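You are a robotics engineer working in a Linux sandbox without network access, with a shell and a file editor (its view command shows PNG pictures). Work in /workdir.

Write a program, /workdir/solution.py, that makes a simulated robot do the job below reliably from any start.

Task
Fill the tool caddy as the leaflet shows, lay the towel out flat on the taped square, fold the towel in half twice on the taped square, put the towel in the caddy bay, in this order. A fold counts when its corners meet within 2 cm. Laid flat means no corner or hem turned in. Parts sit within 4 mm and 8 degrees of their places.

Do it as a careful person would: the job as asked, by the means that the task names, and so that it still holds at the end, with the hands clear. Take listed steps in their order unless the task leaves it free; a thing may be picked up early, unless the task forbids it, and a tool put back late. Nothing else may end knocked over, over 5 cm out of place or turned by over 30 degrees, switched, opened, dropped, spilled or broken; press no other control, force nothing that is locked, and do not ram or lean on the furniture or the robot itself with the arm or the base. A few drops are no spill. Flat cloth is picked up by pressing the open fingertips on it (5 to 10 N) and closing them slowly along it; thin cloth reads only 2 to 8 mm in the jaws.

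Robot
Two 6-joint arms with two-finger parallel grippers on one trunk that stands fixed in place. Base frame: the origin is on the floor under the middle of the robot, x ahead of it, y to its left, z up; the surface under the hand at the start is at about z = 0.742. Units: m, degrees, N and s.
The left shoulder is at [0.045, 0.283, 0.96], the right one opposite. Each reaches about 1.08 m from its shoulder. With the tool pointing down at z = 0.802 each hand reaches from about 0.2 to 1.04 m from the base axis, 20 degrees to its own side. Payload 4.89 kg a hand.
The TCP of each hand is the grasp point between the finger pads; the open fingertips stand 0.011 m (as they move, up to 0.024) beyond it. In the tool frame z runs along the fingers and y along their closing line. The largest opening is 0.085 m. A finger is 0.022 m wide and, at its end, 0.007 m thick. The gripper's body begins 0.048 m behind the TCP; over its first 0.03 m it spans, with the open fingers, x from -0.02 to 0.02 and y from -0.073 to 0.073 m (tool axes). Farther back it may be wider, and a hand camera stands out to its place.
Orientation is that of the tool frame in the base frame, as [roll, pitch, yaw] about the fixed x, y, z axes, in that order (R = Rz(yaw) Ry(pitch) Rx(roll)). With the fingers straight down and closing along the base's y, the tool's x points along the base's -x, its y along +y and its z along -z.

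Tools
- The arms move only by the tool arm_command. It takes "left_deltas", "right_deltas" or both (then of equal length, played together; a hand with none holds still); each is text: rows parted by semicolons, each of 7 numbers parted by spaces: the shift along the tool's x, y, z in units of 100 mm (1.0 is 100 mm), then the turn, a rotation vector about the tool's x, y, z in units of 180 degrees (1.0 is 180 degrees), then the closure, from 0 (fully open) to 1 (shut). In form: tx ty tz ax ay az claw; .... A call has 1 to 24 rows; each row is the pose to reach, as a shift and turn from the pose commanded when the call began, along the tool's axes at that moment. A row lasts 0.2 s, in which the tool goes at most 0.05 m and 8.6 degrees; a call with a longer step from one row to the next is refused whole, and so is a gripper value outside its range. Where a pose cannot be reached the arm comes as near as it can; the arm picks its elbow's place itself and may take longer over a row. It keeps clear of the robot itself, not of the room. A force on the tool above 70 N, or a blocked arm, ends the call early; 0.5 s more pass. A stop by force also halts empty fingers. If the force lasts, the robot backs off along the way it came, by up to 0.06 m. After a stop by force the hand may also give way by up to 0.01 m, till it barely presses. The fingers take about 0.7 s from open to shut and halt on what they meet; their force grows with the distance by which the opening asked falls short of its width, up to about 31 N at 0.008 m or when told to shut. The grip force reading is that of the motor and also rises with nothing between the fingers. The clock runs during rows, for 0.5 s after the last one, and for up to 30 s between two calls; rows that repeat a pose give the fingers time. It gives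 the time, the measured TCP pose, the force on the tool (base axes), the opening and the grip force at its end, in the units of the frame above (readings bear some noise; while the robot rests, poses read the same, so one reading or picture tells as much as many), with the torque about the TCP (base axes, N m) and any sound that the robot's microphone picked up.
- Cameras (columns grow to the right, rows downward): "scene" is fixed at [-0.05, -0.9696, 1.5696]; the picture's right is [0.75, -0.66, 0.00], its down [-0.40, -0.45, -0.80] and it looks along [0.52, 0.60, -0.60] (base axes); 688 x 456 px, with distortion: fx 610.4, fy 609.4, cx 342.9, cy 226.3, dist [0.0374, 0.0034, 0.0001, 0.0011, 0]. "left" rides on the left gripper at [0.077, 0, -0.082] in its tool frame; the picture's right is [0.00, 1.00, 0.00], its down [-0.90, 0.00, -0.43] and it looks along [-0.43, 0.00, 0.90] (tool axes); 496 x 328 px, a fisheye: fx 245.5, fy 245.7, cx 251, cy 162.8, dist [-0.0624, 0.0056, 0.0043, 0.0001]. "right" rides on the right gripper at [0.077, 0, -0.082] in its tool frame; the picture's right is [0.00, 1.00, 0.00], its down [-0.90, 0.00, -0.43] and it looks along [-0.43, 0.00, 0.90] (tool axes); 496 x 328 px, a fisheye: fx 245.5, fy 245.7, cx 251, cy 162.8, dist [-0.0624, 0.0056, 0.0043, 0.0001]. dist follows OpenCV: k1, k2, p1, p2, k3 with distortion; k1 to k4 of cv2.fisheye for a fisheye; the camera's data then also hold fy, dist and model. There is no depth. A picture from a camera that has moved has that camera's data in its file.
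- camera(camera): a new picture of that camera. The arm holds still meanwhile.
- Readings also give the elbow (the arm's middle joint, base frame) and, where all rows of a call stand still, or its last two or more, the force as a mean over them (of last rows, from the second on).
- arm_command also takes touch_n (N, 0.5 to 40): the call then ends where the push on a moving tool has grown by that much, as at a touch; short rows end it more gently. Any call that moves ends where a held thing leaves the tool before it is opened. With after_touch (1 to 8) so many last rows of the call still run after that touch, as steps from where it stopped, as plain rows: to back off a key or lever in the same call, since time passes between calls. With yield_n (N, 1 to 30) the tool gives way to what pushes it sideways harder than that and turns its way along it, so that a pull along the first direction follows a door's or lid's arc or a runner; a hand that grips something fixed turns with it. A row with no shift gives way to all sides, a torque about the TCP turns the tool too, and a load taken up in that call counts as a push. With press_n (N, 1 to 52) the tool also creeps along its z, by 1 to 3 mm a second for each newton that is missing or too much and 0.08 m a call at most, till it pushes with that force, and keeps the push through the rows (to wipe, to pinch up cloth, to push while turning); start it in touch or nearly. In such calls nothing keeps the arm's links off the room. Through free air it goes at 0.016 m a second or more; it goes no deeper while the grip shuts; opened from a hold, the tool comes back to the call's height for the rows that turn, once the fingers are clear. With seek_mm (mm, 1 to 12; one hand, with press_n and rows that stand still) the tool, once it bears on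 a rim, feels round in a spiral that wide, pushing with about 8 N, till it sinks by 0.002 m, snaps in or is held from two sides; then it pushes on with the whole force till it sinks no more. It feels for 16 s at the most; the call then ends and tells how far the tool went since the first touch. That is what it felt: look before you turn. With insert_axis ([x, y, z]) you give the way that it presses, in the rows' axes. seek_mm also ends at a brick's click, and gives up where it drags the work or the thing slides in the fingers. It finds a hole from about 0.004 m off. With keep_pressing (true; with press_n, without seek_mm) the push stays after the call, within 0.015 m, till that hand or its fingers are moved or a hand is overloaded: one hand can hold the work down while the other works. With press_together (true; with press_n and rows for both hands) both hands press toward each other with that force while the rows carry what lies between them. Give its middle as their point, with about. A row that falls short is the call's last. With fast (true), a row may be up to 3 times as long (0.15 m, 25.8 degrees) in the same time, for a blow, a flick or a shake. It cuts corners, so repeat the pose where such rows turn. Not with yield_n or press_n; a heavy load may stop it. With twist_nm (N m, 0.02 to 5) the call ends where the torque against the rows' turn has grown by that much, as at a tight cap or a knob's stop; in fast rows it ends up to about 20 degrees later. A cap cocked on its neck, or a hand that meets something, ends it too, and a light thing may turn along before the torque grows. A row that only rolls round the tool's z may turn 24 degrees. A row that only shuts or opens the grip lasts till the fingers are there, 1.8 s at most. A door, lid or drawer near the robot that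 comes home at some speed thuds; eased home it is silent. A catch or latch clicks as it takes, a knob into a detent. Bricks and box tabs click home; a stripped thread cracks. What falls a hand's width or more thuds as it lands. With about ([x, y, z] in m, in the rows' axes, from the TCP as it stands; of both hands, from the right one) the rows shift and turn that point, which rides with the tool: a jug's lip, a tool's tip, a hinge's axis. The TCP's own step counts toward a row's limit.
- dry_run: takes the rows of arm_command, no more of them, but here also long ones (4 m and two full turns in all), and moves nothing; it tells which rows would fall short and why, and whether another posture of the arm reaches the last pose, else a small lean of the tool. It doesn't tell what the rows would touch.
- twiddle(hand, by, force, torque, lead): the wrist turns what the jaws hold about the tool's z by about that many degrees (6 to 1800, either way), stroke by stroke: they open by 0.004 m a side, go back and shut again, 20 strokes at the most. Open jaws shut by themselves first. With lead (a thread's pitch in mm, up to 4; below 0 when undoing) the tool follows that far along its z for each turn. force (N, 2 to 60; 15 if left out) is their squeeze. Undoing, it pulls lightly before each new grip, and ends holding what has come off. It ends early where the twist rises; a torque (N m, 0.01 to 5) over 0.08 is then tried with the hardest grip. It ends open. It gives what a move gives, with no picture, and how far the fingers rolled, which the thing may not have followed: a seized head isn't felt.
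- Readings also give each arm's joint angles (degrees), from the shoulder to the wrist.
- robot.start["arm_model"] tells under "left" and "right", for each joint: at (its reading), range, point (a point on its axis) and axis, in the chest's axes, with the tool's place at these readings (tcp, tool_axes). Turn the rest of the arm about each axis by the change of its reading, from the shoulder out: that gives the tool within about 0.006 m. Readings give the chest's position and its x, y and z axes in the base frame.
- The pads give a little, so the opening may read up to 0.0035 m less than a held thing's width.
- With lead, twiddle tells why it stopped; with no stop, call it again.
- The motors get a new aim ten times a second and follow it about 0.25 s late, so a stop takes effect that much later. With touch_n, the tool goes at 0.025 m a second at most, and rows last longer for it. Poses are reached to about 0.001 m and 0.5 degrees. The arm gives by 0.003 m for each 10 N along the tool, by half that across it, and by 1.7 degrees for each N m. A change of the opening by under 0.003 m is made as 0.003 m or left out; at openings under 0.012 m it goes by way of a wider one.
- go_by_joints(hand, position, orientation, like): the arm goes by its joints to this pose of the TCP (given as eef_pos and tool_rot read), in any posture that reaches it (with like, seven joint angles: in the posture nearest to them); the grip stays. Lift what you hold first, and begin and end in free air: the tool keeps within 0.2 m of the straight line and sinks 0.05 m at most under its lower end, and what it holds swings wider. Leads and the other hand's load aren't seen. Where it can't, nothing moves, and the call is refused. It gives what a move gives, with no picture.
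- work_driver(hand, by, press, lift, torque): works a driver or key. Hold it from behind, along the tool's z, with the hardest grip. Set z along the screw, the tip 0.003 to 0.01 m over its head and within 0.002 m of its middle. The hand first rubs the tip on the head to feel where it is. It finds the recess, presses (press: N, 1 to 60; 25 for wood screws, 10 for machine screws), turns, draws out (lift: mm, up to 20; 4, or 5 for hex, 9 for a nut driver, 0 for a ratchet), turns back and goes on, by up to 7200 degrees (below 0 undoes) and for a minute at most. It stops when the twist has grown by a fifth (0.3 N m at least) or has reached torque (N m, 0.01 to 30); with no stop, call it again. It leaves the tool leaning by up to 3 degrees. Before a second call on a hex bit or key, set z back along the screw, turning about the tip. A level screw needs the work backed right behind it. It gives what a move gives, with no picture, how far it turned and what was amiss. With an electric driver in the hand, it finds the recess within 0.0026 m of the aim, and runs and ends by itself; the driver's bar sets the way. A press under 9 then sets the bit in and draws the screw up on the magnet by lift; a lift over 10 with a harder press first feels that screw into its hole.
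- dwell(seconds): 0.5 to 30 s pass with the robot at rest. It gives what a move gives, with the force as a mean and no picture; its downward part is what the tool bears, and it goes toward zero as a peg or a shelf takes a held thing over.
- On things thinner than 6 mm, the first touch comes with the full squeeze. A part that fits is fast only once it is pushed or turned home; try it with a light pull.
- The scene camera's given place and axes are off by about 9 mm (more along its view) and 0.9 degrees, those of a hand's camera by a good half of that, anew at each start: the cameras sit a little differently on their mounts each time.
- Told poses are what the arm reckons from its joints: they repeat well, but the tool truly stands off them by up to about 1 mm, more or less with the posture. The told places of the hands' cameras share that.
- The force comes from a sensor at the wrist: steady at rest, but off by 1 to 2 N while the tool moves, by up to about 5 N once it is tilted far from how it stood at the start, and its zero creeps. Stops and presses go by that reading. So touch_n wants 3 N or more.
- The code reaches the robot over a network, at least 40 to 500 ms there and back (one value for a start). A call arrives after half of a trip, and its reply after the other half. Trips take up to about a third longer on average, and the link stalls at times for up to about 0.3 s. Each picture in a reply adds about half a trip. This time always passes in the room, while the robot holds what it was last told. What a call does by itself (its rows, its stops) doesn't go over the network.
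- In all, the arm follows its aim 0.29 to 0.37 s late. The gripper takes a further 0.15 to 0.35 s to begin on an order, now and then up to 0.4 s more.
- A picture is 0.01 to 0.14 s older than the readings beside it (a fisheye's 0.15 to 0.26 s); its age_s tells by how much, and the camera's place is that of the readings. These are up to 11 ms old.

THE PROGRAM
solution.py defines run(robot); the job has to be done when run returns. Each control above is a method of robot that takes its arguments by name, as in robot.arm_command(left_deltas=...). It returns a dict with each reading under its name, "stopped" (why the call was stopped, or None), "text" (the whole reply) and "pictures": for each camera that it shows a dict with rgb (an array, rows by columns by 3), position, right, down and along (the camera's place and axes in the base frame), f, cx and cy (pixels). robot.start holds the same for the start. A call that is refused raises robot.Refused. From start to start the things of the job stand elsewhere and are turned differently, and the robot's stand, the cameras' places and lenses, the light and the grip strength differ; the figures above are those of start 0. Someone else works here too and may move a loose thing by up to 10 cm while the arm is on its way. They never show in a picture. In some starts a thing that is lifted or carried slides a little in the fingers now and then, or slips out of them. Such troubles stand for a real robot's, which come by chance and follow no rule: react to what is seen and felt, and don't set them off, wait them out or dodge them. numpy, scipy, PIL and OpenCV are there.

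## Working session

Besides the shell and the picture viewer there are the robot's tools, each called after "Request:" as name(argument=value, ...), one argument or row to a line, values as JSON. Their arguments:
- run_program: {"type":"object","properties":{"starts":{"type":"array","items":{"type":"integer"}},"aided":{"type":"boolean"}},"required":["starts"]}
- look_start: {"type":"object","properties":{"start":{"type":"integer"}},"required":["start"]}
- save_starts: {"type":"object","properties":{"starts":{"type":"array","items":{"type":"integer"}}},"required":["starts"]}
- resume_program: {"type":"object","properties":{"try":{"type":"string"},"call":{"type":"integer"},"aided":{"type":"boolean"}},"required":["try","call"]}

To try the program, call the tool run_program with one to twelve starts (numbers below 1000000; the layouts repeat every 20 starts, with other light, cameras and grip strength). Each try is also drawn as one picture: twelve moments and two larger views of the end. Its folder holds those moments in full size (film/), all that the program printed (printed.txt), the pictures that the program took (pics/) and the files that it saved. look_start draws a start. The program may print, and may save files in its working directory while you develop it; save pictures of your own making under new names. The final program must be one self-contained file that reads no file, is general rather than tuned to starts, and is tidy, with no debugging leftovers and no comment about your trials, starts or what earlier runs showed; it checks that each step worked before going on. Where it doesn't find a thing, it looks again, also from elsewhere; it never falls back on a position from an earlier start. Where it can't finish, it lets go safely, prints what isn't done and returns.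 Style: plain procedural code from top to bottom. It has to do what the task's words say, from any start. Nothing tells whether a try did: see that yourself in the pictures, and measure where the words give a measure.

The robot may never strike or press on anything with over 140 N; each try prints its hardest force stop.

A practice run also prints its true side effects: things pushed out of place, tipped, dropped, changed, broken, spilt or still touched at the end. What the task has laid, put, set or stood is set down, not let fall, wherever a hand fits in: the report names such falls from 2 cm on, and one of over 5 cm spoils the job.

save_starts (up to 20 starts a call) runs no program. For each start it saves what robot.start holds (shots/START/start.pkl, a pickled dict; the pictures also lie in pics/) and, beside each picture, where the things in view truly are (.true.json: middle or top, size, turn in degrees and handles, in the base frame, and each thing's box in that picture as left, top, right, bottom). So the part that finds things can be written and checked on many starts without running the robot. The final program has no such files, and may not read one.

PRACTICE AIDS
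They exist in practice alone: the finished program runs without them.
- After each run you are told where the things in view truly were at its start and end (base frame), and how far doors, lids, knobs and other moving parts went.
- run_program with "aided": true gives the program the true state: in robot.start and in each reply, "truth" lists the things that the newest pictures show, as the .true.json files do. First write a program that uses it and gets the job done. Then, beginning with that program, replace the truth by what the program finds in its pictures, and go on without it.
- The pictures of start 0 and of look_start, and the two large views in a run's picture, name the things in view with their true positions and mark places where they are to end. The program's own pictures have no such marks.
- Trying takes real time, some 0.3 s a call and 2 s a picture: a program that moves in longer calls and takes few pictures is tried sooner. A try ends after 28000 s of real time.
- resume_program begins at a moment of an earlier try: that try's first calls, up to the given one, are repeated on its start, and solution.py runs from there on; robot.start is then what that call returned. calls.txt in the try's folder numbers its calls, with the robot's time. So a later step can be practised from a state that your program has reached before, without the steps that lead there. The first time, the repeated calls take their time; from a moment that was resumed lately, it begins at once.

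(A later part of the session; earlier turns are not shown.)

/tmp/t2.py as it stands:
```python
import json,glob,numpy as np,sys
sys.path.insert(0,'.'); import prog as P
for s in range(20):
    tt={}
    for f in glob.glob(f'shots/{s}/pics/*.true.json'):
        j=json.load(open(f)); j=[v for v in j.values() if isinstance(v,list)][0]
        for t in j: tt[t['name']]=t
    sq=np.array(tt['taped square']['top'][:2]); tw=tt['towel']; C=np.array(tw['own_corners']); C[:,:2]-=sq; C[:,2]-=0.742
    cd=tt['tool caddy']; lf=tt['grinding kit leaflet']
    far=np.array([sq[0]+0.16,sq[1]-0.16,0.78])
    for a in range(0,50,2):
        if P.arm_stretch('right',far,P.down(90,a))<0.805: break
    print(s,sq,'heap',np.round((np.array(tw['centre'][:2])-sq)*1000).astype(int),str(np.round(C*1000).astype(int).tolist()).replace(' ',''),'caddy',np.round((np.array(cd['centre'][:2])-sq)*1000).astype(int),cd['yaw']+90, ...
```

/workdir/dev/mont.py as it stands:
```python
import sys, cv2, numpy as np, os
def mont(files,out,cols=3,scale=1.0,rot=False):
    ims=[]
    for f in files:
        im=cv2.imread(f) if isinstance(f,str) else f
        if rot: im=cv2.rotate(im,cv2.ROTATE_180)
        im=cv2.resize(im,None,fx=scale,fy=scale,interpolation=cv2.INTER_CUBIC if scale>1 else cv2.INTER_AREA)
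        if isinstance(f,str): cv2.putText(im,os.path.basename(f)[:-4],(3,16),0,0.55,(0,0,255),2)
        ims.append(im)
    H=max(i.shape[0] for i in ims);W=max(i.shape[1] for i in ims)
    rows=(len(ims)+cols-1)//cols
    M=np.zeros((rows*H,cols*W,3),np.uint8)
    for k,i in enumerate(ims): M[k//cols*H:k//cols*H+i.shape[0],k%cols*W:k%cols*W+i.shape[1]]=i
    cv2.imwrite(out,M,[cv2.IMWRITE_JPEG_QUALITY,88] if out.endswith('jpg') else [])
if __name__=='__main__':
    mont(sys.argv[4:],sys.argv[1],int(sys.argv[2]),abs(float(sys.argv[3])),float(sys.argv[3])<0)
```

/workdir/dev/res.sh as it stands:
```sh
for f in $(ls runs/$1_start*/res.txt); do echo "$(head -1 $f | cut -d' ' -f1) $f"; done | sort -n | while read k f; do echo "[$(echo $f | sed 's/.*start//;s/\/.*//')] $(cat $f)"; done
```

```bash
cd /workdir && cat dev/job2.py && cat dev/wrap.py && cat dev/fu.py && cat solution.py
```

```text
import sys; sys.path.insert(0,'/workdir/dev')
from fu import *
NOTE=[]
def spies():
    orig=P.sight_corner
    def spy(bot,hand,exp,inw):
        p=orig(bot,hand,exp,inw); NOTE.append('-' if p is None else mm(min(corners()-p,key=np.linalg.norm)[:2])); D['K']=corners(); return p
    P.sight_corner=spy
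    op=P.pinch
    def spyp(bot,G,b): op(bot,G,b); NOTE.append('g'+mm(np.array([gap(bot,h) for h in G])*10))
    P.pinch=spyp
    lf=P.lies_flat
    def spyl(bot,o):
        v=lf(bot,o)
        if truth('towel')['lies_open']>0.45: res('lay',v,state(),*notes())
        return v
    P.lies_flat=spyl
    sw=P.sweep
    def spys(bot,a): NOTE.append('lean%d'%np.degrees(np.arcsin(pose(bot,'right')[1].apply(Z)@a))); sw(bot,a)
    P.sweep=spys
def notes(): v=list(NOTE); NOTE.clear(); return v
def stack(tag,way,*more):
    K=corners(); res('  %-5s'%tag,*[mm(inframe(K[i]-level(K[1],TABLE),way)) for i in (2,3,0)],'S',spreadof(),*more,*notes())
def prepare(bot):
    hop(bot,'left',np.array([0.45,0.45,1.05]),down(0)); calibrate_right(bot)
    hop(bot,'right',np.array([0.40,-0.40,1.05]),down(45)); calibrate_left(bot)
def first(bot,o):
    fold_first(bot,o); c=folding_spot(bot)
    o=seen(bot,'once',c,0.35); K=corners(); res('  ONCE',mm(inframe(K[2]-K[1],-60)),mm(inframe(K[3]-K[0],-60)),'slid',mm((K-D['K'])[[1,0]]@heading(-60)),'at',mm(inframe((K[0]+K[1])/2-c,-60)[:2]-[0.0875,0]),*notes())
    return o if max(np.linalg.norm(K[1]-K[2]),np.linalg.norm(K[0]-K[3]))<0.03 else None
def second(bot,o):
    fold_second(bot,o); o=seen(bot,'twice',folding_spot(bot)+0.07*heading(30),0.3); stack('TWICE',30,'slid',mm((corners()-D['K'])[1]@heading(30)))
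    return o if spreadof()<35 else None
def third(bot,o):
    stow(bot,o); park_right(bot); bay=placed(bot.caddy,[BAY_MIDDLE,0,TABLE]); D['tag']='bay'; look_from(bot,'left',bay+0.3*Z,0,-12,OPEN)
    stack('BAY',nearest(bot.caddy[2],0,90),'centre',mm(relative(bot.caddy,np.array(truth('towel')['centre']))[:2]-[BAY_MIDDLE,0]))
def whole(bot):
    spies(); prepare(bot); o=lay_flat(bot)
    for step in (first,second,third):
        if o is not None: o=step(bot,o)
"""dev harness: logs calls, saves pictures with truth."""
import sys, pickle, time, builtins, traceback, os, shutil, inspect
sys.path.insert(0,'/workdir')
import numpy as np
import prog as P
D={'n':0,'calls':0,'t0':time.time(),'truth':{},'bot':None}
def log(*a):
    with open('log.txt','a') as f: builtins.print(*a,file=f)
def res(*a):
    with open('res.txt','a') as f: builtins.print(*a,file=f)
    log('##',*a)
SKIP=('move','travel','hop','look','look_from','arm_command','camera','where','f','<lambda>','<module>','wrapped','carry_part','rise','view_towel','<dictcomp>','spy')
def where():
    fr=sys._getframe(1)
    while fr and (fr.f_code.co_name in SKIP or fr.f_code.co_filename.endswith('wrap.py')): fr=fr.f_back
    part=fr.f_locals.get('part') if fr else None
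    return (fr.f_code.co_name if fr else '?')+('-'+part.name if hasattr(part,'name') else '')
def short(v):
    if isinstance(v,np.ndarray): return str(np.round(v,4).tolist()).replace(' ','') if v.size<13 else 'arr%s'%(v.shape,)
    if isinstance(v,(tuple,list)): return '('+','.join(short(x) for x in v[:8])+')'
    if isinstance(v,(float,np.floating)): return '%.4f'%v
    if isinstance(v,dict): return v.get('name') or '{'+','.join('%s:%s'%(k,short(x)) for k,x in v.items())+'}'
    if hasattr(v,'__dict__'): return 'ns'
    return str(v)[:60]
class Proxy:
    def __init__(s,robot): s.r=robot; s.start=robot.start; s.Refused=robot.Refused; s.note(robot.start)
    def note(s,r):
        for t in r.get('truth') or []: D['truth'][t['name']]=t
    def arm_command(s,**kw):
        r=s.r.arm_command(**kw); D['calls']+=1
        hs=[h for h in P.HANDS if h+'_deltas' in kw]
        extra=[l[:170] for l in r['text'].split('\n') if l and not l.startswith(('clock','left_','right_','chest','left joints','right joints'))]
        log('%3d %6.1f %4.0f %-18s'%(D['calls'],r['clock'],time.time()-D['t0'],where()),' | '.join('%s %s F%s%s gap %.4f g%.0f'%(h[0],r[h+'_eef_pos'],r[h+'_ft_force'],' T%s R%s'%(r[h+'_torque'],r[h+'_tool_rot']) if 'press_n' in kw or D.get('torque') else '',r[h+'_finger_gap'],r[h+'_grasp_force']) for h in hs).replace(', ',','),{k:v for k,v in kw.items() if 'deltas' not in k} or '',extra or '')
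        return r
    def dwell(s,**kw): D['calls']+=1; return s.r.dwell(**kw)
    def dry_run(s,**kw): D['calls']+=1; return s.r.dry_run(**kw)
    def go_by_joints(s,**kw): D['calls']+=1; return s.r.go_by_joints(**kw)
    def camera(s,camera):
        r=s.r.camera(camera=camera); D['calls']+=1; D['n']+=1; s.note(r); bot=D['bot']; tag=D.pop('tag',None) or where()
        d=dict(pic=r['pictures'][camera],truth=r.get('truth'),r={k:v for k,v in bot.reading.items() if k not in('pictures','truth','arm_model')},tag=tag,cam=camera)
        if camera in bot.gain: d.update(gain=bot.gain[camera],mount=bot.mount[camera])
        pickle.dump(d,open('p%03d_%s_%s.pkl'%(D['n'],camera,tag),'wb'))
        log('%3d   pic %d %s %s'%(D['calls'],D['n'],camera,tag))
        return r
def watch(*names):
    for name in names:
        def make(fn,name):
            def wrapped(*a,**k):
                v=fn(*a,**k); log('      %s(%s) -> %s'%(name,','.join(x.name for x in a if hasattr(x,'name')),short(v))); return v
            return wrapped
        setattr(P,name,make(getattr(P,name),name))
def begin(robot):
    shutil.copy('/workdir/prog.py','prog_used.py')
    D['bot']=bot=P.start(Proxy(robot)); return bot
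def truth(name): return D['truth'].get(name)
def guarded(fn,*a):
    try: fn(*a); return True
    except Exception as e:
        log(traceback.format_exc()); res('FAILED',repr(e)[:200]); return False
def ticket(tag):
    for k in range(100):
        try: os.close(os.open(f'/tmp/ticket_{tag}_{k}',os.O_CREAT|os.O_EXCL)); return k
        except FileExistsError: pass
"""fold experiments"""
import sys; sys.path.insert(0,'/workdir/dev')
from t2 import *
def inframe(v,way): return np.array([v@heading(way),v@heading(way+90),v[2]])
def show(bot,tag,way,origin,cams=('left',),hands=True):
    for c in cams: D['tag']=tag; bot.robot.camera(camera=c)
    res('  %-6s'%tag,' '.join('%d%s'%(i,mm(inframe(k-level(origin,TABLE),way))) for i,k in enumerate(corners())),' '.join(h[0]+mm(inframe(fingertips(bot,h)-level(origin,TABLE),way)) for h in HANDS) if hands else '')
def edge(ends,sign,insets,rightcam=1,splay=0):
    """ends: hand -> end of the edge; sign +1: outside at line-90. rightcam +1 outward, -1 inward"""
    line=bearing(ends['left']-ends['right']); out=line-90*sign
    return {h:SimpleNamespace(point=level(ends[h]-s*insets[h]*heading(line),TABLE),out=out,side=s*sign,splay=splay,yaw=line if h=='right' and rightcam>0 else line-180) for h,s in SIDES.items()}
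def grab(bot,G,bite):
    P.hover(bot,G,bite); g=P.pinch(bot,G,bite); return mm(np.array([g[h] for h in G])*10)
def under(bot,G,way,total,depth,F,free,tag,drop=0.025):
    """F: where the free edge's middle is to lie; free(): (middle, outside bearing)"""
    a,b=fingertips(bot,'left'),fingertips(bot,'right'); w=np.linalg.norm(a-b)+0.002; m=level((a+b)/2,TABLE); out=G['left'].out; way=nearest(way,out); F=level(F,TABLE)
    u=heading(way); u0=heading(out); L=total-depth; R=total/2-depth; top=L+0.04
    ok=move(bot,hold_poses(G,[(m-0.01*u0+0.07*Z,out,w),(m-0.35*L*u0+0.85*L*Z,out,w),(F+top*Z,(out+way)/2,w),(F+0.05*u+top*Z,way,w)]),step=0.035,hold=3)
    pass
    ok&=move(bot,hold_poses(G,[(F+0.035*u+(L+0.005)*Z,way,w),(F-(total/2+0.03)*u+R*Z,way,w)]),step=0.025); show(bot,'back'+tag,way,F,('left','right'))
    E,way2=free(); way2=nearest(way2,way); u2=heading(way2); S=level(E,TABLE)-total/2*u2
    ok&=move(bot,hold_poses(G,[(S+R*np.cos(np.radians(a))*u2+R*np.sin(np.radians(a))*Z,way2,w) for a in np.linspace(90,np.degrees(np.arcsin(drop/R)),6)]),step=0.02); show(bot,'there'+tag,way,F,('left','right'))
    P.let_go_of_edge(bot,G)
    if not ok: res('  NOT OK')
    return way2
def flip(bot,G,total,depth,tag,drop=0.012,over=0.0):
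    a,b=fingertips(bot,'left'),fingertips(bot,'right'); w=np.linalg.norm(a-b)+0.002; m=level((a+b)/2,TABLE); out=G['left'].out; u=heading(out)
    E=(G['left'].point+G['right'].point)/2; S=E-total/2*u; R=total/2-depth
    ok=move(bot,hold_poses(G,[(S+(R+over*(a>90))*np.cos(np.radians(a))*u+(R*0.85*np.sin(np.radians(a))*(a<180)+drop*(a==180))*Z,out,w) for a in np.linspace(0,180,10)[1:]]),step=0.025); show(bot,'there'+tag,out+180,S-total/2*u,('left','scene'))
    move(bot,{h:[(None,None,0.05)] for h in G},hold=1); rise(bot,G,0.07)
    if not ok: res('  NOT OK')
    return out+180

import glob,pickle
def restore(robot,tag,runs):
    """find the try this was resumed from by the clock"""
    for f in sorted(glob.glob('/workdir/runs/%s/p*_left_%s.pkl'%(runs,tag))):
        d=pickle.load(open(f,'rb'))
        if np.allclose(d['r']['left_eef_pos'],robot.start.get('left_eef_pos',[9,9,9]),atol=3e-4) or ('left' in robot.start.get('pictures',{}) and np.allclose(d['pic']['position'],robot.start['pictures']['left']['position'],atol=3e-4)): break
    else: raise Exception('no source')
    bot=begin(robot); bot.reading={**d['r'],**{k:v for k,v in robot.start.items() if k.startswith(('left_','right_'))}}
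    bot.mount['left']=d['mount']; bot.gain['left']=d['gain']
    for t in d['truth']: D['truth'].setdefault(t['name'],t)
    for g in sorted(glob.glob(os.path.dirname(f)+'/p*.pkl'))[:4]:
        for t in pickle.load(open(g,'rb'))['truth']: D['truth'].setdefault(t['name'],t)
    t=truth('taped square'); bot.square=np.r_[(t.get('top') or t['centre'])[:2],0.0]; bot.caddy=tcaddy()
    for h in HANDS: bot.opening[h]=0.0 if gap(bot,h)<0.009 else min(OPEN,gap(bot,h))
    bot.source=f.split('/')[-2]; return bot
def scoop(bot,G,bite,roll=3):
    """edge pinch with the outer finger lower"""
    P.hover(bot,G,bite); ways={}
    for h,g in G.items():
        point,op=pinch_spot(g,bite); R=Rotation.from_rotvec(roll*heading(g.out+90),degrees=True)
        ways[h]=[]
        for z in (0.03,0.012,0.006,0.004):
            p,t,o=tips(h,point+z*Z,g.yaw,op,True,g.splay); ways[h].append((p,R*t,o))
    move(bot,ways,hold=3); move(bot,{h:[()] for h in G},rows=4,press_n=PRESS)
    shares=[*zip(np.linspace(0.15,0.85,4),np.linspace(op,0.02,5)[1:]),(1.0,0.0)]
    move(bot,{h:[(pose(bot,h)[0]-s*(op/2-0.005)*heading(g.out),None,w) for s,w in shares] for h,g in G.items()},hold=6,press_n=PRESS)
    return mm(np.array([gap(bot,h) for h in G])*10)

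def under2(bot,G,way,F,free,drop=0.025,land=0.052,total=0.35):
    """free(): {hand: its free corner}"""
    a,b=fingertips(bot,'left'),fingertips(bot,'right'); w=np.linalg.norm(a-b)+0.002; m=level((a+b)/2,TABLE); out=G['left'].out; way=nearest(way,out); F=level(F,TABLE)
    u=heading(way); u0=heading(out); L=0.325; top=L+0.04; sg=G['left'].side
    ok=move(bot,hold_poses(G,[(m-0.01*u0+0.07*Z,out,w),(m-0.35*L*u0+0.85*L*Z,out,w),(F-0.03*u+top*Z,(out+way)/2,w),(F+0.02*u+top*Z,way,w)]),step=0.035,hold=3)
    ok&=move(bot,hold_poses(G,[(F+0.005*u+(L+0.005)*Z,way,w),(F-0.225*u+0.14*Z,way,w)]),step=0.025); show(bot,'back1',way,F,('left','right'))
    def edge_():
        C=free(); return level((C['left']+C['right'])/2,TABLE),nearest(bearing(C['left']-C['right'])-90*sg,way)
    E,way2=edge_(); u2=heading(way2)
    ok&=move(bot,hold_poses(G,[(E-x*u2+z*Z,way2,w) for x,z in ((0.15,0.125),(0.10,0.09),(0.075,0.05))]),step=0.02); show(bot,'near1',way,F,('left','right'))
    E,way2=edge_(); u2=heading(way2)
    ok&=move(bot,hold_poses(G,[(E-land*u2+drop*Z,way2,w)]),step=0.015)
    P.let_go_of_edge(bot,G,0.025*u2)
    if not ok: res('  NOT OK')
    return way2,E
def flip2(bot,G,E,A,drop=0.018,land=0.033):
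    """E: middle of the held edge, A: middle of the edge it is to meet"""
    out=G['left'].out; S=level((E+A)/2,TABLE); u=unit(level(E-A,0)); R=np.linalg.norm((E-A)[:2])/2-land; v=np.cross(Z,u)
    off={h:(fingertips(bot,h)-S)@v for h in G}
    ok=move(bot,{h:[tips(h,S+off[h]*v+R*np.cos(np.radians(a))*u+(R*0.9*np.sin(np.radians(a))*(a<180)+drop*(a==180))*Z,g.yaw,splay=g.splay) for a in np.linspace(0,180,10)[1:]] for h,g in G.items()},step=0.025)
    show(bot,'there2',bearing(-u),A,('left','scene'),False)
    P.let_go_of_edge(bot,G,0*u)
    if not ok: res('  NOT OK')
    return bearing(-u)
import sys; sys.path.insert(0,'/workdir/dev')
from job2 import *
def job(bot):
    k=ticket('r'); P.LOOSEN=k%2==0; P.END_BITE=(0.031,0.034)[k//2%2]; P.STACK_INSET,P.STACK_BITE=((0.06,0.055),(0.05,0.05),(0.075,0.06))[k%3]
    res(k,'loosen',P.LOOSEN,P.END_BITE,'stack',P.STACK_INSET,P.STACK_BITE); whole(bot)
def run(robot):
    guarded(job,begin(robot))
```

```bash
cd /workdir && sed -n 1,330p prog.py
```

```text
"""Fills the tool caddy, lays the towel flat, folds it twice and puts it in the caddy's bay."""
from itertools import permutations
from types import SimpleNamespace

import cv2
import numpy as np
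from scipy.ndimage import gaussian_filter1d, map_coordinates, minimum_filter1d
from scipy.optimize import least_squares
from scipy.spatial.transform import Rotation

# Lengths are in metres and angles in degrees. The place of a thing on the table is (x, y, yaw).
X, Y, Z = np.eye(3)
HANDS = ("left", "right")
SIDES = {"left": 1, "right": -1}
TABLE = 0.742
OPEN = 0.085
CAMERA = np.array([0.077, 0.0, -0.082])      # in the tool frame
TABLE_COLOUR = np.array([0.51, 0.685, 0.60])  # where white is (1, 1, 1)

# The caddy's frame lies in the middle of its block; the bay is at -x and the holes run along y.
BLOCK_TOP = 0.770
BLOCK_SIZE = (0.074, 0.244)
CADDY_MIDDLE, CADDY_SIZE = -0.115, (0.310, 0.250)
BAY_MIDDLE, BAY_SIZE, BAY_FLOOR = -0.152, (0.228, 0.242), 0.746
# The tray's frame lies in its middle; the parts stand along x.
TRAY_SIZE, TRAY_RIM, TRAY_FLOOR = (0.300, 0.085), 0.7545, 0.746
BOWL_RADIUS = 0.0238                          # inside the rim of the mortar and of the sieve
CARRY_HEIGHT = 0.865                          # of a carried part's foot: over the tallest standing part
CELL = 0.0015                                 # of the maps of the table on which the towel is traced
TOWEL = (0.350, 0.290)
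PRESS = 7                                     # of the fingertips on cloth, in N
BITE = 0.033                                  # how far from its edge the towel is pinched
INSET = 0.036                                 # and how far from the corner
SPINE = 30                                    # the bearing of the first fold
LAND, DRAG = (0.044, 0.0), 0.07
END_INSETS, END_BITE, SPLAY = {"left": 0.042, "right": 0.046}, 0.032, 14
FLAP, DROP, LOOSEN = 0.042, 0.016, True
STACK_INSET, STACK_BITE = 0.06, 0.055
SQUARE, TAPE = 0.458, 0.019                   # the taped square's outer side, and the tape's width

# In the leaflet's order. stand: x on the tray; hole, bore, floor: y, radius and bottom of its hole;
# grip: the TCP's height over its foot; width: what the jaws read; turn: the hand's yaw on the tray;
# colour: of a tall part's shaft (the two bowls have none).
PARTS = [SimpleNamespace(**dict(zip("name colour height stand hole bore floor grip width turn".split(), row))) for row in (
    ("mortar", None, 0.030, -0.113, 0.0894, 0.0247, 0.760, 0.036, 0.058, 0),
    ("sieve", None, 0.028, -0.040, 0.0218, 0.0228, 0.762, 0.037, 0.050, 0),
    ("pestle", "white", 0.074, 0.018, -0.0304, 0.0108, 0.748, 0.064, 0.014, 0),
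    ("brush", "red", 0.102, 0.069, -0.0693, 0.0067, 0.748, 0.064, 0.012, 0),
    ("spatula", "yellow", 0.112, 0.120, -0.1053, 0.0045, 0.748, 0.069, 0.008, 90))]


class Unfinished(Exception):
    """A step could not be done."""


class Spoiled(Exception):
    """The towel is not as the step needs it, and has to be looked at afresh."""


# ---------------------------------------------------------------- geometry

def unit(v):
    return np.asarray(v, float) / np.linalg.norm(v)


def heading(yaw):
    return np.array([np.cos(np.radians(yaw)), np.sin(np.radians(yaw)), 0.0])


def bearing(v):
    return np.degrees(np.arctan2(v[1], v[0]))


def nearest(angle, to, period=360):
    return (angle - to + period / 2) % period - period / 2 + to


def level(p, z):
    return np.array([p[0], p[1], z])


def placed(place, points):
    """Points given in the frame of a thing on the table, in the base frame."""
    return Rotation.from_euler("z", place[2], degrees=True).apply(points) + level(place, 0.0)


def relative(place, points):
    """Points in the base frame, in the frame of a thing on the table."""
    return Rotation.from_euler("z", -place[2], degrees=True).apply(points - level(place, 0.0))


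def down(yaw, pitch=0.0):
    """Fingers down and closing across the heading yaw, the camera behind them; pitch tips them ahead."""
    return Rotation.from_euler("ZY", [yaw, 180 - pitch], degrees=True)


def finger_length(gap):
    """How far the fingertips stand beyond the TCP."""
    return np.interp(gap, [0, 0.02, 0.035, 0.05, 0.06, 0.07, 0.085],
                     [0.024, 0.0238, 0.023, 0.0215, 0.0195, 0.017, 0.012])


def arm_stretch(hand, p, turn):
    """How far the wrist is from the shoulder, in the plane of the arm."""
    side = 1 if hand == "left" else -1
    axis = turn.apply(Z)
    wrist = p - 0.242 * axis - [0.06, 0.42 * side, 0.96]
    azimuth = bearing(wrist) + side * np.degrees(np.arcsin(min(1.0, 0.134 / np.hypot(*wrist[:2]))))
    normal = heading(azimuth + 90)
    wrist = wrist - 0.1 * unit(np.cross(axis, normal))
    return np.linalg.norm(wrist - normal * (wrist @ normal))


def leaned(hand, p, turn, limit=0.80):
    """The orientation turn, leaned away from the shoulder as far as it takes to reach p."""
    axis = unit(np.cross(p - [0.06, 0.42 if hand == "left" else -0.42, 0], Z))
    for angle in range(0, 60, 2):
        lean = Rotation.from_rotvec(axis * angle, degrees=True) * turn
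        if arm_stretch(hand, p, lean) < limit:
            break
    return lean


# ---------------------------------------------------------------- moving

def pose(bot, hand):
    return (np.array(bot.reading[hand + "_eef_pos"]),
            Rotation.from_euler("xyz", bot.reading[hand + "_tool_rot"], degrees=True))


def gap(bot, hand):
    return bot.reading[hand + "_finger_gap"]


def plan_rows(bot, ways, step, rows):
    """Cuts the ways of one or both hands into rows that pass their waypoints at the same moments."""
    paths = {hand: [(*pose(bot, hand), bot.opening[hand])] for hand in ways}
    for k in range(max(map(len, ways.values()))):
        legs, count = {}, rows
        for hand, way in ways.items():
            start = paths[hand][-1]
            given = (*way[min(k, len(way) - 1)], None, None, None)
            p, turn, opening = (old if new is None else new for old, new in zip(start, given))
            legs[hand] = start, p - start[0], (start[1].inv() * turn).as_rotvec(), opening - start[2]
            count = max(count, np.linalg.norm(legs[hand][1]) / step, np.degrees(np.linalg.norm(legs[hand][2])) / 8)
        count = int(np.ceil(count))
        for hand, ((p, turn, opening), shift, spin, widen) in legs.items():
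            paths[hand] += [(p + f * shift, turn * Rotation.from_rotvec(f * spin), opening + f * widen)
                            for f in np.arange(1, count + 1) / count]
    return paths


def move(bot, ways, step=0.045, rows=1, hold=0, **options):
    """Moves the hands through waypoints (TCP place, orientation, opening; None or left out keeps it).

    Returns False where a touch, a force or the arm's reach cut the move short.
    """
    paths = {hand: path + path[-1:] * hold for hand, path in plan_rows(bot, ways, step, rows).items()}
    for first in range(0, len(paths[next(iter(ways))]) - 1, 24):
        deltas = {}
        for hand, path in paths.items():
            origin, back = path[first][0], path[first][1].inv()
            lines = []
            for p, turn, opening in path[first + 1:first + 25]:
                row = [*back.apply(p - origin) * 10, *(back * turn).as_rotvec() / np.pi, np.clip(1 - opening / OPEN, 0, 1)]
                lines.append(" ".join("%.5f" % v for v in row))
                bot.opening[hand] = opening
            deltas[hand + "_deltas"] = ";".join(lines)
        bot.reading = bot.robot.arm_command(**deltas, **options)
        if bot.reading["stopped"] or "out of reach" in bot.reading["text"]:
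            return False
    return True


def travel(bot, ways, **how):
    """A move through free air, which has to arrive."""
    if not move(bot, ways, **how):
        ends = {hand: path[-1][0] for hand, path in plan_rows(bot, ways, 1.0, 1).items()}
        if bot.reading["stopped"] or any(np.linalg.norm(pose(bot, h)[0] - ends[h]) > 0.02 for h in ways):
            raise Unfinished("an arm was stopped on its way")


def hop(bot, hand, p, turn, opening=None, height=0.90):
    """Goes to a pose, staying over height on the way."""
    here, held = pose(bot, hand)
    way = [(p, turn, opening)]
    if p[2] < height:
        way.insert(0, (level(p, height), leaned(hand, level(p, height), turn), opening))
    if here[2] < height - 0.002:
        way.insert(0, (level(here, height), leaned(hand, level(here, height), held)))
    travel(bot, {hand: way})


# ---------------------------------------------------------------- seeing

def project(pic, points):
    """Pixel coordinates (column, row) of points in the base frame."""
    q = (points - pic.position) @ pic.axes.T
    r = np.hypot(q[..., 0], q[..., 1]) + 1e-12
    angle = np.arctan2(r, q[..., 2])
    scale = angle * np.polyval([*pic.dist[::-1], 1.0], np.minimum(angle, 1.4) ** 2) / r
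    return pic.centre + pic.focal * scale[..., None] * q[..., :2]


def sample(pic, image, points):
    uv = project(pic, points)
    return map_coordinates(image, [uv[..., 1], uv[..., 0]], order=1, output=float)


def remounted(pic, error):
    """The picture with its camera shifted (error[:3]) and turned (error[3:], radians) in its own axes."""
    position, axes = pic.told
    return SimpleNamespace(**{**vars(pic), "position": position + error[:3] @ axes,
                              "axes": Rotation.from_rotvec(error[3:]).as_matrix().T @ axes})


def white_balance(rgb):
    """The gains that give the green table top its known colour."""
    pixels = rgb.reshape(-1, 3)
    pixels = pixels[(pixels[:, 1] > 35) & (pixels[:, 1] > pixels[:, 2]) & (pixels[:, 1] < 240)]
    greenness = np.log(pixels[:, 1] / (pixels[:, 0] + 1))
    return TABLE_COLOUR / np.median(pixels[greenness > np.percentile(greenness, 92) - 0.08], axis=0)


def ramp(v, low, high):
    return np.clip((v - low) / (high - low), 0, 1)


def describe(raw, error, gain, tcp, turn, opening):
    """A hand camera's picture as maps of its colours, and of where the fingers leave the view free."""
    told = np.array(raw["position"]), np.array([raw["right"], raw["down"], raw["along"]])
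    pic = remounted(SimpleNamespace(told=told, dist=list(raw["dist"]), centre=np.array([raw["cx"], raw["cy"]]),
                                    focal=np.array([raw["f"], raw["fy"]])), error)
    pic.rgb = (raw["rgb"] * gain).astype(np.float32)
    red, green, blue = np.log(cv2.GaussianBlur(pic.rgb, (0, 0), 0.7) + 0.03).transpose(2, 0, 1)
    pic.light = pic.rgb.mean(axis=2)
    lit = ramp(pic.light, 0.15, 0.25)
    pic.blue = ramp(blue - green, 0.15, 0.35) * ramp(pic.light, 0.05, 0.12)
    pic.green = ramp(green - red, 0.10, 0.20) * ramp(blue - green, 0.15, 0.0) * lit
    pic.yellow = ramp(green - blue, 0.35, 0.7) * lit
    pic.brass = cv2.dilate(ramp(green - blue, 0.25, 0.4) * (1 - pic.green) * lit, np.ones((7, 7)))
    pic.red = ramp(red - green, 0.3, 0.6) * (1 - pic.yellow) * lit
    pic.white = ramp(pic.light, 0.35, 0.55) * (1 - pic.green) * (1 - pic.blue) * (1 - pic.yellow) * (1 - pic.red)

    free = cv2.morphologyEx((raw["rgb"].max(axis=2) > 12).astype(np.uint8), cv2.MORPH_CLOSE, np.ones((41, 41)))
    free = cv2.erode(free, np.ones((7, 7)), borderValue=0)
    for side in (-1, 1):
        for x, ys, zs in ((0.012, (-0.002, 0.014), (-0.03, finger_length(opening))),
                          (0.020, (-0.009, 0.034), (-0.07, finger_length(opening) - 0.040))):
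            box = [[a, side * (opening / 2 + b), c] for a in (-x, 0, x) for b in ys for c in zs]
            cv2.fillConvexPoly(free, cv2.convexHull(project(pic, tcp + turn.apply(box)).astype(np.int32)), 0)
    pic.free = free.astype(np.float32)
    return pic


def look(bot, hand):
    raw = bot.robot.camera(camera=hand)["pictures"][hand]
    if hand not in bot.gain:
        bot.gain[hand] = white_balance(raw["rgb"].astype(float))
    return describe(raw, bot.mount[hand], bot.gain[hand], *pose(bot, hand), gap(bot, hand))


def look_from(bot, hand, eye, yaw, pitch=0.0, opening=None):
    """Takes the camera to the point eye and takes a picture."""
    turn = down(yaw, pitch)
    turn = leaned(hand, eye - turn.apply(CAMERA), turn)
    hop(bot, hand, eye - turn.apply(CAMERA), turn, opening)
    return look(bot, hand)


def grid(place, size, cell, z):
    """Points on a level rectangle about a place; the first index runs along its x."""
    xs, ys = (cell * np.arange(-int(s / 2 / cell), int(s / 2 / cell) + 1) for s in size)
    x, y = np.meshgrid(xs, ys, indexing="ij")
    return level(place, z) + x[..., None] * heading(place[2]) + y[..., None] * heading(place[2] + 90)


def within(points, middle, size):
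    return (abs(points[..., 0] - middle[0]) < size[0] / 2) & (abs(points[..., 1] - middle[1]) < size[1] / 2)


def match(pic, pattern, around, span, yaws, z, cell):
    """The place within span of around where a pattern fits best, and its score (1 at best).

    pattern(points) gives (colour, region, weight) triples for points in the thing's own frame.
    """
    extent = 0.0
    probe = grid((0, 0, 0), (1.0, 1.0), 0.01, 0.0)
    for _, region, _ in pattern(probe):
        extent = max(extent, 2 * np.linalg.norm(probe[region], axis=1).max() + 0.02)
    ground = grid((*around[:2], 0), (2 * span + extent,) * 2, cell, z)
    free = sample(pic, pic.free, ground).astype(np.float32)
    maps = {colour: sample(pic, getattr(pic, colour), ground).astype(np.float32) * free for colour, _, _ in pattern(probe)}
    best = (-np.inf, None)
    for yaw in yaws:
        own, score = grid((0, 0, -yaw), (extent, extent), cell, 0.0), 0.0
        for colour, region, weight in pattern(own):
            kernel = (region / region.sum()).astype(np.float32)
            seen = cv2.matchTemplate(free, kernel, cv2.TM_CCORR)
            score += weight * 1.1 * cv2.matchTemplate(maps[colour], kernel, cv2.TM_CCORR) / (seen + 0.1)
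        i, j = np.unravel_index(score.argmax(), score.shape)
        if score[i, j] > best[0]:
            best = (score[i, j], np.array([*ground[i + len(own) // 2, j + len(own) // 2, :2], yaw]))
    return best[1], best[0]


def circle(radius, z, count=48):
    normals = np.array([heading(a) for a in np.arange(count) * 360 / count])
    return normals * radius + z * Z, normals


def rectangle(size, z, spacing=0.004, corner=0.01):
    points, normals = [], []
    for axis, other in ((0, 1), (1, 0)):
        along = np.arange(corner - size[other] / 2, size[other] / 2 - corner, spacing)
        for side in (-1, 1):
            normal = side * np.eye(3)[axis]
            points += [normal * size[axis] / 2 + t * np.eye(3)[other] + z * Z for t in along]
            normals += [normal] * len(along)
    return np.array(points), np.array(normals)


def fit_outline(pic, image, outline, place, reaches):
    """Snaps an outline (points, normals) onto the edges where the image rises along the normals.

    Gives the place, how far the outline had to swell, the edge points seen and which of them agree.
    """
    place, swell = np.array(place, float), 0.0
    for reach in reaches:
        normals = placed((0, 0, place[2]), outline[1])
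```

```bash
cd /workdir && cat dev/t2.py | head -60; cat dev/ed.py; bash dev/res.sh 042
```

```text
"""dev helpers for the towel code in prog.py"""
import sys; sys.path.insert(0,'/workdir/dev')
from wrap import *
from prog import *
def corners(): return np.array(truth('towel')['own_corners'])
def mm(v): return str(np.round(np.array(v)*1000).astype(int).tolist()).replace(' ','')
def rel(i,j): K=corners(); return '%d-%d:%s'%(i,j,mm(K[i]-K[j]))
def spreadof(): K=corners(); return int(1000*max(np.linalg.norm(a-b) for a in K for b in K))
def state():
    t=truth('towel'); C=corners(); d=lambda i,j:int(1000*np.linalg.norm(C[i]-C[j]))
    return '01:%d 12:%d 23:%d 03:%d z%s open %.2f top %d'%(d(0,1),d(1,2),d(2,3),d(0,3),mm(C[:,2]-TABLE),t['lies_open'],1000*(t['top_z']-TABLE))
def rels(b=1): return ' '.join(rel(i,b) for i in range(4) if i!=b)+' top %d SPREAD %d'%(1000*(truth('towel')['top_z']-TABLE),spreadof())
def peek(bot,tag='peek'): D['tag']=tag; look(bot,'left')
def tcaddy():
    t=truth('tool caddy'); a=t['yaw']+90; return np.r_[(np.array(t['centre'])+0.115*heading(a))[:2],a]
def seen(bot,tag,c,h): D['tag']=tag; return P.find_towel(bot,c,h)
def spy_pinch():
    """logs how far the corners moved in each pinch"""
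    orig=P.pinch
    def spy(bot,spots,opening,drifts):
        K=corners(); g=orig(bot,spots,opening,drifts); msg=' '.join('%s%.1f'%(h[0],1000*g[h]) for h in g)
        if D.get('spy'): peek(bot,'pinched'); msg+=' moved '+mm((corners()-K)[:,:2])
        res('   pinch',msg); return g
    P.pinch=spy
def resume(robot,square,caddy=None):
    bot=begin(robot); bot.square=np.array(square,float); bot.caddy=caddy
    for h in HANDS: bot.opening[h]=0.0 if gap(bot,h)<0.009 else min(OPEN,gap(bot,h))
    return bot
def dry(bot,ways):
    deltas={}
    for h,way in ways.items():
        o,R=pose(bot,h); back=R.inv()
        deltas[h+'_deltas']=';'.join(' '.join('%.5f'%v for v in [*back.apply(p-o)*10,*(back*t).as_rotvec()/np.pi,np.clip(1-g/OPEN,0,1)]) for p,t,g in way)
    try: return bot.robot.dry_run(**deltas)['text']
    except Exception as e: return 'REFUSED '+str(e)
"""tiny editing helpers: from ed import *; rep(a,b); between(a,b,new); save()"""
S={'s':open('/workdir/prog.py').read()}
def rep(a,b):
    assert a in S['s'],a
    S['s']=S['s'].replace(a,b)
def between(a,b,new):
    s=S['s']; i=s.index(a); j=s.index(b,i+1) if b else len(s); S['s']=s[:i]+new+s[j:]
def save():
    compile(S['s'],'prog.py','exec'); open('/workdir/prog.py','w').write(S['s'])
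[262] 0 loosen True 0.031 stack 0.06 0.055
lay True 01:281 12:349 23:294 03:353 z[1,15,1,1] open 0.99 top 15 g[27,27]
  ONCE [11,12,9] [-6,-3,1] slid [1,0] at [2,-16] g[36,45] [-14,-8] [-5,0] [-14,-9] [-2,-3]
  TWICE [6,-23,12] [37,6,10] [12,10,9] S 42 slid 1 g[33,36] [-8,-12] lean4
[272] 1 loosen False 0.031 stack 0.05 0.05
lay True 01:290 12:353 23:292 03:349 z[1,5,1,2] open 0.98 top 11 g[28,28]
  ONCE [15,-10,0] [-12,-6,3] slid [0,0] at [11,-12] g[28,36] [-1,-2] [1,0] [1,-1] [1,-1]
  TWICE [-10,-23,1] [-5,3,19] [-25,4,11] S 32 slid 2 g[40,32] [-1,-5] lean0
  BAY   [21,-34,10] [22,-17,16] [-1,-15,26] S 40 centre [-23,-20] g[48]
[277] 2 loosen True 0.034 stack 0.075 0.06
lay True 01:291 12:350 23:292 03:345 z[1,1,2,2] open 0.98 top 10 g[27,27]
  ONCE [-5,-7,2] [-9,-5,1] slid [-1,2] at [3,-30] g[32,41] [-1,1] [0,-1] [1,1] [0,-1]
FAILED Spoiled('the towel is not where it was seen')
[261] 3 loosen False 0.034 stack 0.06 0.055
lay True 01:291 12:354 23:293 03:350 z[2,1,1,2] open 0.98 top 11 g[28,24]
  ONCE [-4,-13,2] [-14,-8,2] slid [0,1] at [0,-27] g[28,20] [2,1] [2,-1] [1,0] [2,-1]
FAILED Spoiled('the towel is not where it was seen')
[260] 4 loosen True 0.031 stack 0.05 0.05
lay False 01:229 12:284 23:254 03:303 z[1,1,1,1] open 0.82 top 29 g[23,40]
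lay True 01:294 12:355 23:290 03:349 z[1,1,1,3] open 1.00 top 11 g[33,40]
  ONCE [1,-9,2] [-13,1,3] slid [0,2] at [7,-10] g[23,50] [2,1] [-1,-1] [1,0] [1,-1]
  TWICE [-6,-1,2] [0,15,13] [-28,17,31] S 44 slid -1 g[36,40] [1,-1] lean0
[263] 5 loosen False 0.031 stack 0.075 0.06
lay True 01:287 12:351 23:294 03:349 z[1,1,1,3] open 0.98 top 10 g[29,29]
  ONCE [11,-9,0] [-6,-6,3] slid [1,0] at [10,-8] g[32,32] [1,0] [-1,-2] [1,0] [0,-2]
  TWICE [-9,-22,1] [2,3,20] [-19,7,16] S 33 slid 4 g[29,32] [-2,7] lean3
  BAY   [-20,-26,5] [-2,-3,20] [-28,-7,29] S 37 centre [-12,-7] g[116]
[266] 6 loosen True 0.034 stack 0.06 0.055
lay False 01:267 12:314 23:286 03:348 z[1,10,1,2] open 0.93 top 38 g[33,29]
lay True 01:292 12:355 23:296 03:350 z[1,1,1,2] open 1.00 top 11 g[35,29]
  ONCE [-8,-7,2] [-4,-6,1] slid [-1,1] at [2,-18] g[24,24] [1,-1] [0,1] [1,-1] [0,0]
FAILED Spoiled('the towel is not where it was seen')
[273] 7 loosen False 0.034 stack 0.05 0.05
lay True 01:288 12:352 23:293 03:350 z[1,1,1,2] open 0.99 top 9 g[24,24]
  ONCE [15,-11,0] [-12,-7,1] slid [0,1] at [11,-12] g[41,36] [2,0] [-2,0] [3,-3] [0,-1]
  TWICE [-11,-26,1] [-11,-20,17] [-28,-6,21] S 34 slid 6 g[41,32] [0,-1] lean0
  BAY   [19,-23,7] [13,-26,25] [-12,-14,36] S 43 centre [-3,-10] g[52]
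[270] 8 loosen True 0.031 stack 0.075 0.06
lay True 01:288 12:349 23:292 03:349 z[1,3,2,1] open 0.98 top 10 g[24,24]
  ONCE [-10,-9,2] [-12,-8,2] slid [-1,0] at [10,-13] g[28,24] [-1,-4] [-1,2] [0,-3] [0,0]
  TWICE [-9,8,3] [-18,5,23] [-163,98,3] S 190 slid -1 g[28,28] [1,1] lean1
[267] 9 loosen False 0.031 stack 0.06 0.055
lay False 01:214 12:330 23:282 03:250 z[1,1,1,1] open 0.74 top 24 g[26,35]
lay False 01:225 12:343 23:283 03:240 z[1,1,1,1] open 0.76 top 33 g[32,32]
lay False 01:275 12:312 23:275 03:316 z[6,1,1,1] open 0.91 top 25 g[35,29]
lay True 01:294 12:346 23:283 03:348 z[4,1,5,1] open 0.98 top 15 g[29,29]
  ONCE [8,-8,1] [-13,11,1] slid [9,1] at [5,11] g[26,29] [-2,12] [2,-1] [0,7] [2,-1]
  TWICE [-12,-9,2] [-10,29,25] [-17,13,34] S 44 slid 2 g[45,58] [2,3] lean0
[264] 10 loosen True 0.034 stack 0.05 0.05
lay True 01:288 12:349 23:292 03:350 z[2,1,1,2] open 0.98 top 10 g[29,29]
  ONCE [17,-9,1] [-7,-4,3] slid [-1,4] at [11,-11] g[24,24] [-1,-1] [-1,-1] [0,-2] [-1,-1]
  TWICE [-9,-24,1] [-3,-7,17] [-156,60,17] S 169 slid 0 g[36,29] [1,-2] lean0
[275] 11 loosen False 0.034 stack 0.075 0.06
lay True 01:289 12:349 23:293 03:349 z[1,1,1,2] open 0.98 top 9 g[23,29]
  ONCE [18,-11,0] [-7,-5,4] slid [0,1] at [9,-11] g[29,32] [-2,-1] [-1,2] [0,1] [1,0]
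  TWICE [-8,-22,1] [-7,-13,17] [-20,-9,15] S 26 slid 2 g[43,32] [2,-1] lean0
  BAY   [30,-14,5] [30,-10,11] [16,-15,17] S 33 centre [-3,5] g[52]
```

```bash
cd /workdir && cat dev/o4.py; python3 dev/o4.py 042; grep -n "fold_first\|let_go\|sight" runs/042_start264/log.txt | cut -c1-260 | tail -22; grep -n "fold_first\|let_go" runs/042_start266/log.txt | cut -c1-260 | tail -7
```

```text
from off import *
from prog import *
import re
def mm(v): return str(np.round(np.array(v)*1000).astype(int).tolist()).replace(' ','')
for dr in sorted(glob.glob('/workdir/runs/'+sys.argv[1]+'*')):
    fs=sorted(glob.glob(dr+'/p*right_sight*.pkl'))[:2]
    on=glob.glob(dr+'/p*once.pkl')
    if len(fs)<2 or not on: continue
    ds=[pickle.load(open(f,'rb')) for f in fs+on]
    Kb,Kn,Ko=[np.array(T(d,'towel')['own_corners']) for d in ds]
    L=open(dr+'/log.txt').read().split('\n'); j=[k for k,l in enumerate(L) if 'left once' in l][0]
    i=[k for k,l in enumerate(L[:j]) if ' carry ' in l][-1]
    ps=[np.array(eval(x)) for x in re.findall(r'[lr] (\[[^\]]*\])',L[i])]
    way=bearing(Kn[1]-Kn[0])-90; u=heading(way); v=heading(way+90); f=lambda a:mm([a@u,a@v])
    r=ds[1]['r']; tp=[np.array(r[h+'_eef_pos'])+0.024*Rot.from_euler('xyz',r[h+'_tool_rot'],degrees=True).apply(Z) for h in HANDS]
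    print(dr[-3:],'way %.0f'%way,'held corner-tip',f(Kn[2]-tp[0]),f(Kn[3]-tp[1]),'tcp-free',f(ps[0]-Kn[1]),f(ps[1]-Kn[0]),'corner-tcp',f(Ko[2]-ps[0]),f(Ko[3]-ps[1]),'bottom',f(Ko[1]-Kn[1]),f(Ko[0]-Kn[0]),'hem %d'%(1000*np.linalg.norm(Ko[2]-Ko[3])))
260 way -60 held corner-tip [2,24] [10,-29] tcp-free [-44,-35] [-45,34] corner-tcp [45,27] [33,-34] bottom [0,0] [2,-1] hem 286
261 way -60 held corner-tip [10,28] [10,-33] tcp-free [-45,-35] [-46,33] corner-tcp [41,23] [33,-42] bottom [0,0] [1,-1] hem 287
262 way -53 held corner-tip [9,30] [11,-36] tcp-free [-44,-15] [-44,35] corner-tcp [56,27] [37,-37] bottom [1,1] [0,0] hem 291
263 way -59 held corner-tip [9,28] [7,-33] tcp-free [-44,-31] [-45,30] corner-tcp [56,22] [39,-36] bottom [1,1] [0,0] hem 288
264 way -59 held corner-tip [12,23] [7,-33] tcp-free [-46,-31] [-44,32] corner-tcp [62,22] [42,-37] bottom [-1,1] [4,0] hem 286
266 way -62 held corner-tip [2,35] [3,-33] tcp-free [-45,-34] [-44,32] corner-tcp [35,29] [41,-38] bottom [-1,2] [1,0] hem 292
267 way -57 held corner-tip [13,31] [0,-22] tcp-free [-38,-35] [-45,33] corner-tcp [55,27] [33,-21] bottom [9,1] [1,0] hem 275
270 way -58 held corner-tip [10,25] [3,-35] tcp-free [-46,-30] [-44,31] corner-tcp [35,23] [32,-39] bottom [-1,2] [0,0] hem 289
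272 way -59 held corner-tip [11,25] [7,-33] tcp-free [-45,-31] [-45,30] corner-tcp [60,20] [33,-36] bottom [0,0] [0,0] hem 287
273 way -59 held corner-tip [9,27] [6,-34] tcp-free [-48,-33] [-46,31] corner-tcp [63,21] [34,-38] bottom [0,0] [1,-1] hem 287
275 way -59 held corner-tip [8,28] [8,-31] tcp-free [-43,-33] [-44,31] corner-tcp [61,22] [38,-36] bottom [0,0] [1,0] hem 286
277 way -60 held corner-tip [9,28] [3,-29] tcp-free [-44,-36] [-44,35] corner-tcp [37,28] [37,-40] bottom [-1,0] [2,0] hem 290
46: 46   64.3  209 let_go_of_edge     l [0.6965,0.3026,0.7894] F[-0.3,0.7,0.1] gap 0.0499 g0 | r [0.6983,0.0803,0.7921] F[-0.2,0.3,0.2] gap 0.0499 g0  
47: 47   65.4  211 let_go_of_edge     l [0.6966,0.3026,0.8357] F[-0.1,0.8,-0.5] gap 0.0499 g0 | r [0.698,0.0804,0.8349] F[-0.4,0.2,-0.2] gap 0.0499 g0  
64: 64   pic 20 left sight_corner
65: 65   pic 21 right sight_corner
67: 67   pic 22 left sight_corner
68: 68   pic 23 right sight_corner
70: 70  108.9  374 let_go_of_edge     l [0.7062,0.1553,0.7907] F[-0.6,0.4,-0.4] gap 0.0499 g0 | r [0.5119,0.0372,0.7912] F[0.0,0.0,1.1] gap 0.0504 g0  
71: 71  110.0  375 let_go_of_edge     l [0.7059,0.1558,0.8364] F[-0.4,0.1,-1.0] gap 0.0499 g0 | r [0.5122,0.0374,0.8358] F[0.1,-0.9,0.3] gap 0.0504 g0  
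88: 88   pic 27 right sight_corner
49: 49   76.7  233 let_go_of_edge     l [0.7999,0.3847,0.7917] F[-0.2,0.4,-0.3] gap 0.0495 g0 | r [0.796,0.1929,0.7924] F[-0.6,-0.2,0.1] gap 0.0499 g0  
50: 50   77.8  236 let_go_of_edge     l [0.7999,0.3849,0.836] F[0.4,0.6,-0.6] gap 0.0495 g0 | r [0.797,0.1944,0.8359] F[-0.7,0.5,0.3] gap 0.0499 g0  
69: 69  120.1  377 let_go_of_edge     l [0.798,0.4028,0.7909] F[-0.2,-0.1,-0.3] gap 0.0499 g0 | r [0.796,0.1731,0.7927] F[-0.4,0.2,0.4] gap 0.0499 g0  
70: 70  121.2  379 let_go_of_edge     l [0.7979,0.4027,0.8357] F[-0.2,0.2,-0.9] gap 0.0499 g0 | r [0.7977,0.1746,0.8347] F[-0.2,0.0,0.5] gap 0.0499 g0  
95: 95  168.7  522 let_go_of_edge     l [0.7338,0.2122,0.7907] F[-0.2,0.2,-0.2] gap 0.0504 g0 | r [0.5355,0.1053,0.7914] F[0.2,0.2,0.7] gap 0.0499 g0  
96: 96  170.0  523 let_go_of_edge     l [0.7338,0.2125,0.8364] F[-0.1,-0.3,-0.2] gap 0.0504 g0 | r [0.5353,0.1052,0.8359] F[0.0,0.1,0.7] gap 0.0499 g0  
```

```bash
cd /workdir && cat dev/raw.py dev/show2.py dev/off.py; ls runs/042_start266 | head -60; ls runs/042_start266/film | head -3; cat runs/042_start266/calls.txt | tail -5 | cut -c1-200
```

```text
import sys,glob,pickle,cv2,numpy as np,os,re
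sys.path.insert(0,'/workdir/dev')
# raw.py cols scale 'runglob:regex' ...   (raw pictures side by side) 
cols=int(sys.argv[1]); sc=float(sys.argv[2]); ims=[]
for a in sys.argv[3:]:
    run,rx=a.split(':')
    for dr in sorted(glob.glob('/workdir/runs/'+run),key=lambda s:int(s.split('start')[1])):
        for f in sorted(glob.glob(dr+'/p*.pkl')):
            if not re.search(rx,os.path.basename(f)): continue
            d=pickle.load(open(f,'rb')); im=d['pic']['rgb'][...,::-1].copy()
            if d['cam']=='scene': im=im[40:328+40,60:496+60] if not os.environ.get('CROP') else cv2.resize(im[eval(os.environ['CROP'])],(496,328),interpolation=cv2.INTER_CUBIC)
            im=cv2.resize(im,None,fx=sc,fy=sc,interpolation=cv2.INTER_AREA if sc<1 else cv2.INTER_CUBIC)
            cv2.putText(im,dr.split('start')[1]+' '+os.path.basename(f)[5:-4],(3,14),0,0.5,(0,255,255),1); ims.append(im)
while len(ims)%cols: ims.append(np.zeros_like(ims[0]))
cv2.imwrite('/workdir/v/a.png',np.vstack([np.hstack(ims[i:i+cols]) for i in range(0,len(ims),cols)]))
import sys; sys.path.insert(0,'/workdir/dev')
from off import *
import re
# show2.py half cols px runglob:tag[:index] ...
half=float(sys.argv[1]); cols=int(sys.argv[2]); px=int(sys.argv[3]); ims=[]
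for a in sys.argv[4:]:
    run,tag,*ix=a.split(':')
    for dr in sorted(glob.glob('/workdir/runs/'+run),key=lambda s:int(s.split('start')[1])):
        ds=load(dr.split('/')[-1],tag)
        if ix and ds: ds=[ds[int(ix[0])]]
        for d in ds:
            p=desc(d); t=T(d,'towel') if d['truth'] else None
            c=t['centre'] if t else p.position
            g=P.grid((c[0],c[1],180),(2*half,2*half),2*half/px,P.TABLE+0.003)
            im=(np.stack([P.sample(p,p.rgb[...,k],g) for k in (2,1,0)],-1)*210).clip(0,255).astype(np.uint8).copy()
            for i,q in enumerate(np.array(t['own_corners']) if t else []):
                q=p.position+(q-p.position)*(P.TABLE+0.003-p.position[2])/(q[2]-p.position[2])
                uv=(int((half-(q[1]-c[1]))*px/2/half),int((half-(q[0]-c[0]))*px/2/half)); cv2.circle(im,uv,2,(255,0,0),-1); cv2.putText(im,str(i),(uv[0]+3,uv[1]+12),0,0.4,(255,0,0),1)
            cv2.putText(im,dr.split('start')[1]+' '+tag,(3,12),0,0.45,(0,0,0),1); ims.append(im)
import os
if os.path.exists('/workdir/v/a.png'): os.remove('/workdir/v/a.png')
mont(ims,'/workdir/v/a.png',cols,1)
import sys; sys.path.insert(0,'/workdir'); sys.path.insert(0,'/workdir/dev')
import prog as P, numpy as np, cv2, time, glob, pickle
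from vis0 import load,T,N,top,virt
from mont import mont
from scipy.spatial.transform import Rotation as Rot
def desc(d,mount=None,gain=None):
    h=d['cam']; r=d['r']
    if gain is None: gain=d.get('gain'); gain=P.white_balance(d['pic']['rgb'].astype(float)) if gain is None else gain
    if mount is None: mount=d.get('mount',np.zeros(6))
    return P.describe(d['pic'],mount,gain,np.array(r[h+'_eef_pos']),Rot.from_euler('xyz',r[h+'_tool_rot'],degrees=True),r[h+'_finger_gap'])
def true_caddy(d):
    t=T(d,'tool caddy'); a=t['yaw']+90; return np.r_[(np.array(t['centre'])+0.115*P.heading(a))[:2],a]
def true_tray(d):
    t=T(d,'white drying tray'); return np.r_[t['centre'][:2],t['yaw']+90]
def err(a,b): return None if a is None else '[%.1f %.1f %.1f]'%(1000*(a[0]-b[0]),1000*(a[1]-b[1]),P.nearest(a[2]-b[2],0) if len(a)>2 and len(b)>2 else 0)
def classes(p):
    im=p.white[...,None]*[220,220,220]+p.blue[...,None]*[255,0,0]+p.green[...,None]*[0,160,0]+p.yellow[...,None]*[0,255,255]+p.red[...,None]*[0,0,255]
    return (im.clip(0,255)*(0.4+0.6*p.free[...,None])).astype(np.uint8)
def shown(p): return ((p.rgb[...,::-1]*200).clip(0,255)*(0.5+0.5*p.free[...,None])+(1-p.free[...,None])*[60,0,60]).clip(0,255).astype(np.uint8)
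calls.txt
film
film.png
log.txt
p001_right_search.pkl
p002_right_calibrate_right.pkl
p003_right_calibrate_right.pkl
p004_right_calibrate_right.pkl
p005_right_calibrate_right.pkl
p006_right_calibrate_right.pkl
p007_right_calibrate_right.pkl
p008_left_calibrate_left.pkl
p009_left_calibrate_left.pkl
p010_left_calibrate_left.pkl
p011_left_calibrate_left.pkl
p012_left_calibrate_left.pkl
p013_left_find_towel.pkl
p014_left_find_towel.pkl
p015_left_still_there.pkl
p016_right_still_there.pkl
p017_left_find_towel.pkl
p018_left_still_there.pkl
p019_right_still_there.pkl
p020_left_find_towel.pkl
p021_left_still_there.pkl
p022_right_still_there.pkl
p023_left_sight_corner.pkl
p024_right_sight_corner.pkl
p025_left_sight_corner.pkl
p026_right_sight_corner.pkl
p027_left_once.pkl
p028_left_still_there.pkl
pics
printed.txt
prog_used.py
res.txt
solution.py
00_0s.png
01_17s.png
02_27s.png
98 178.8 s arm_command
99 178.9 s camera
100 180.0 s arm_command
101 183.7 s arm_command
102 183.8 s camera
```

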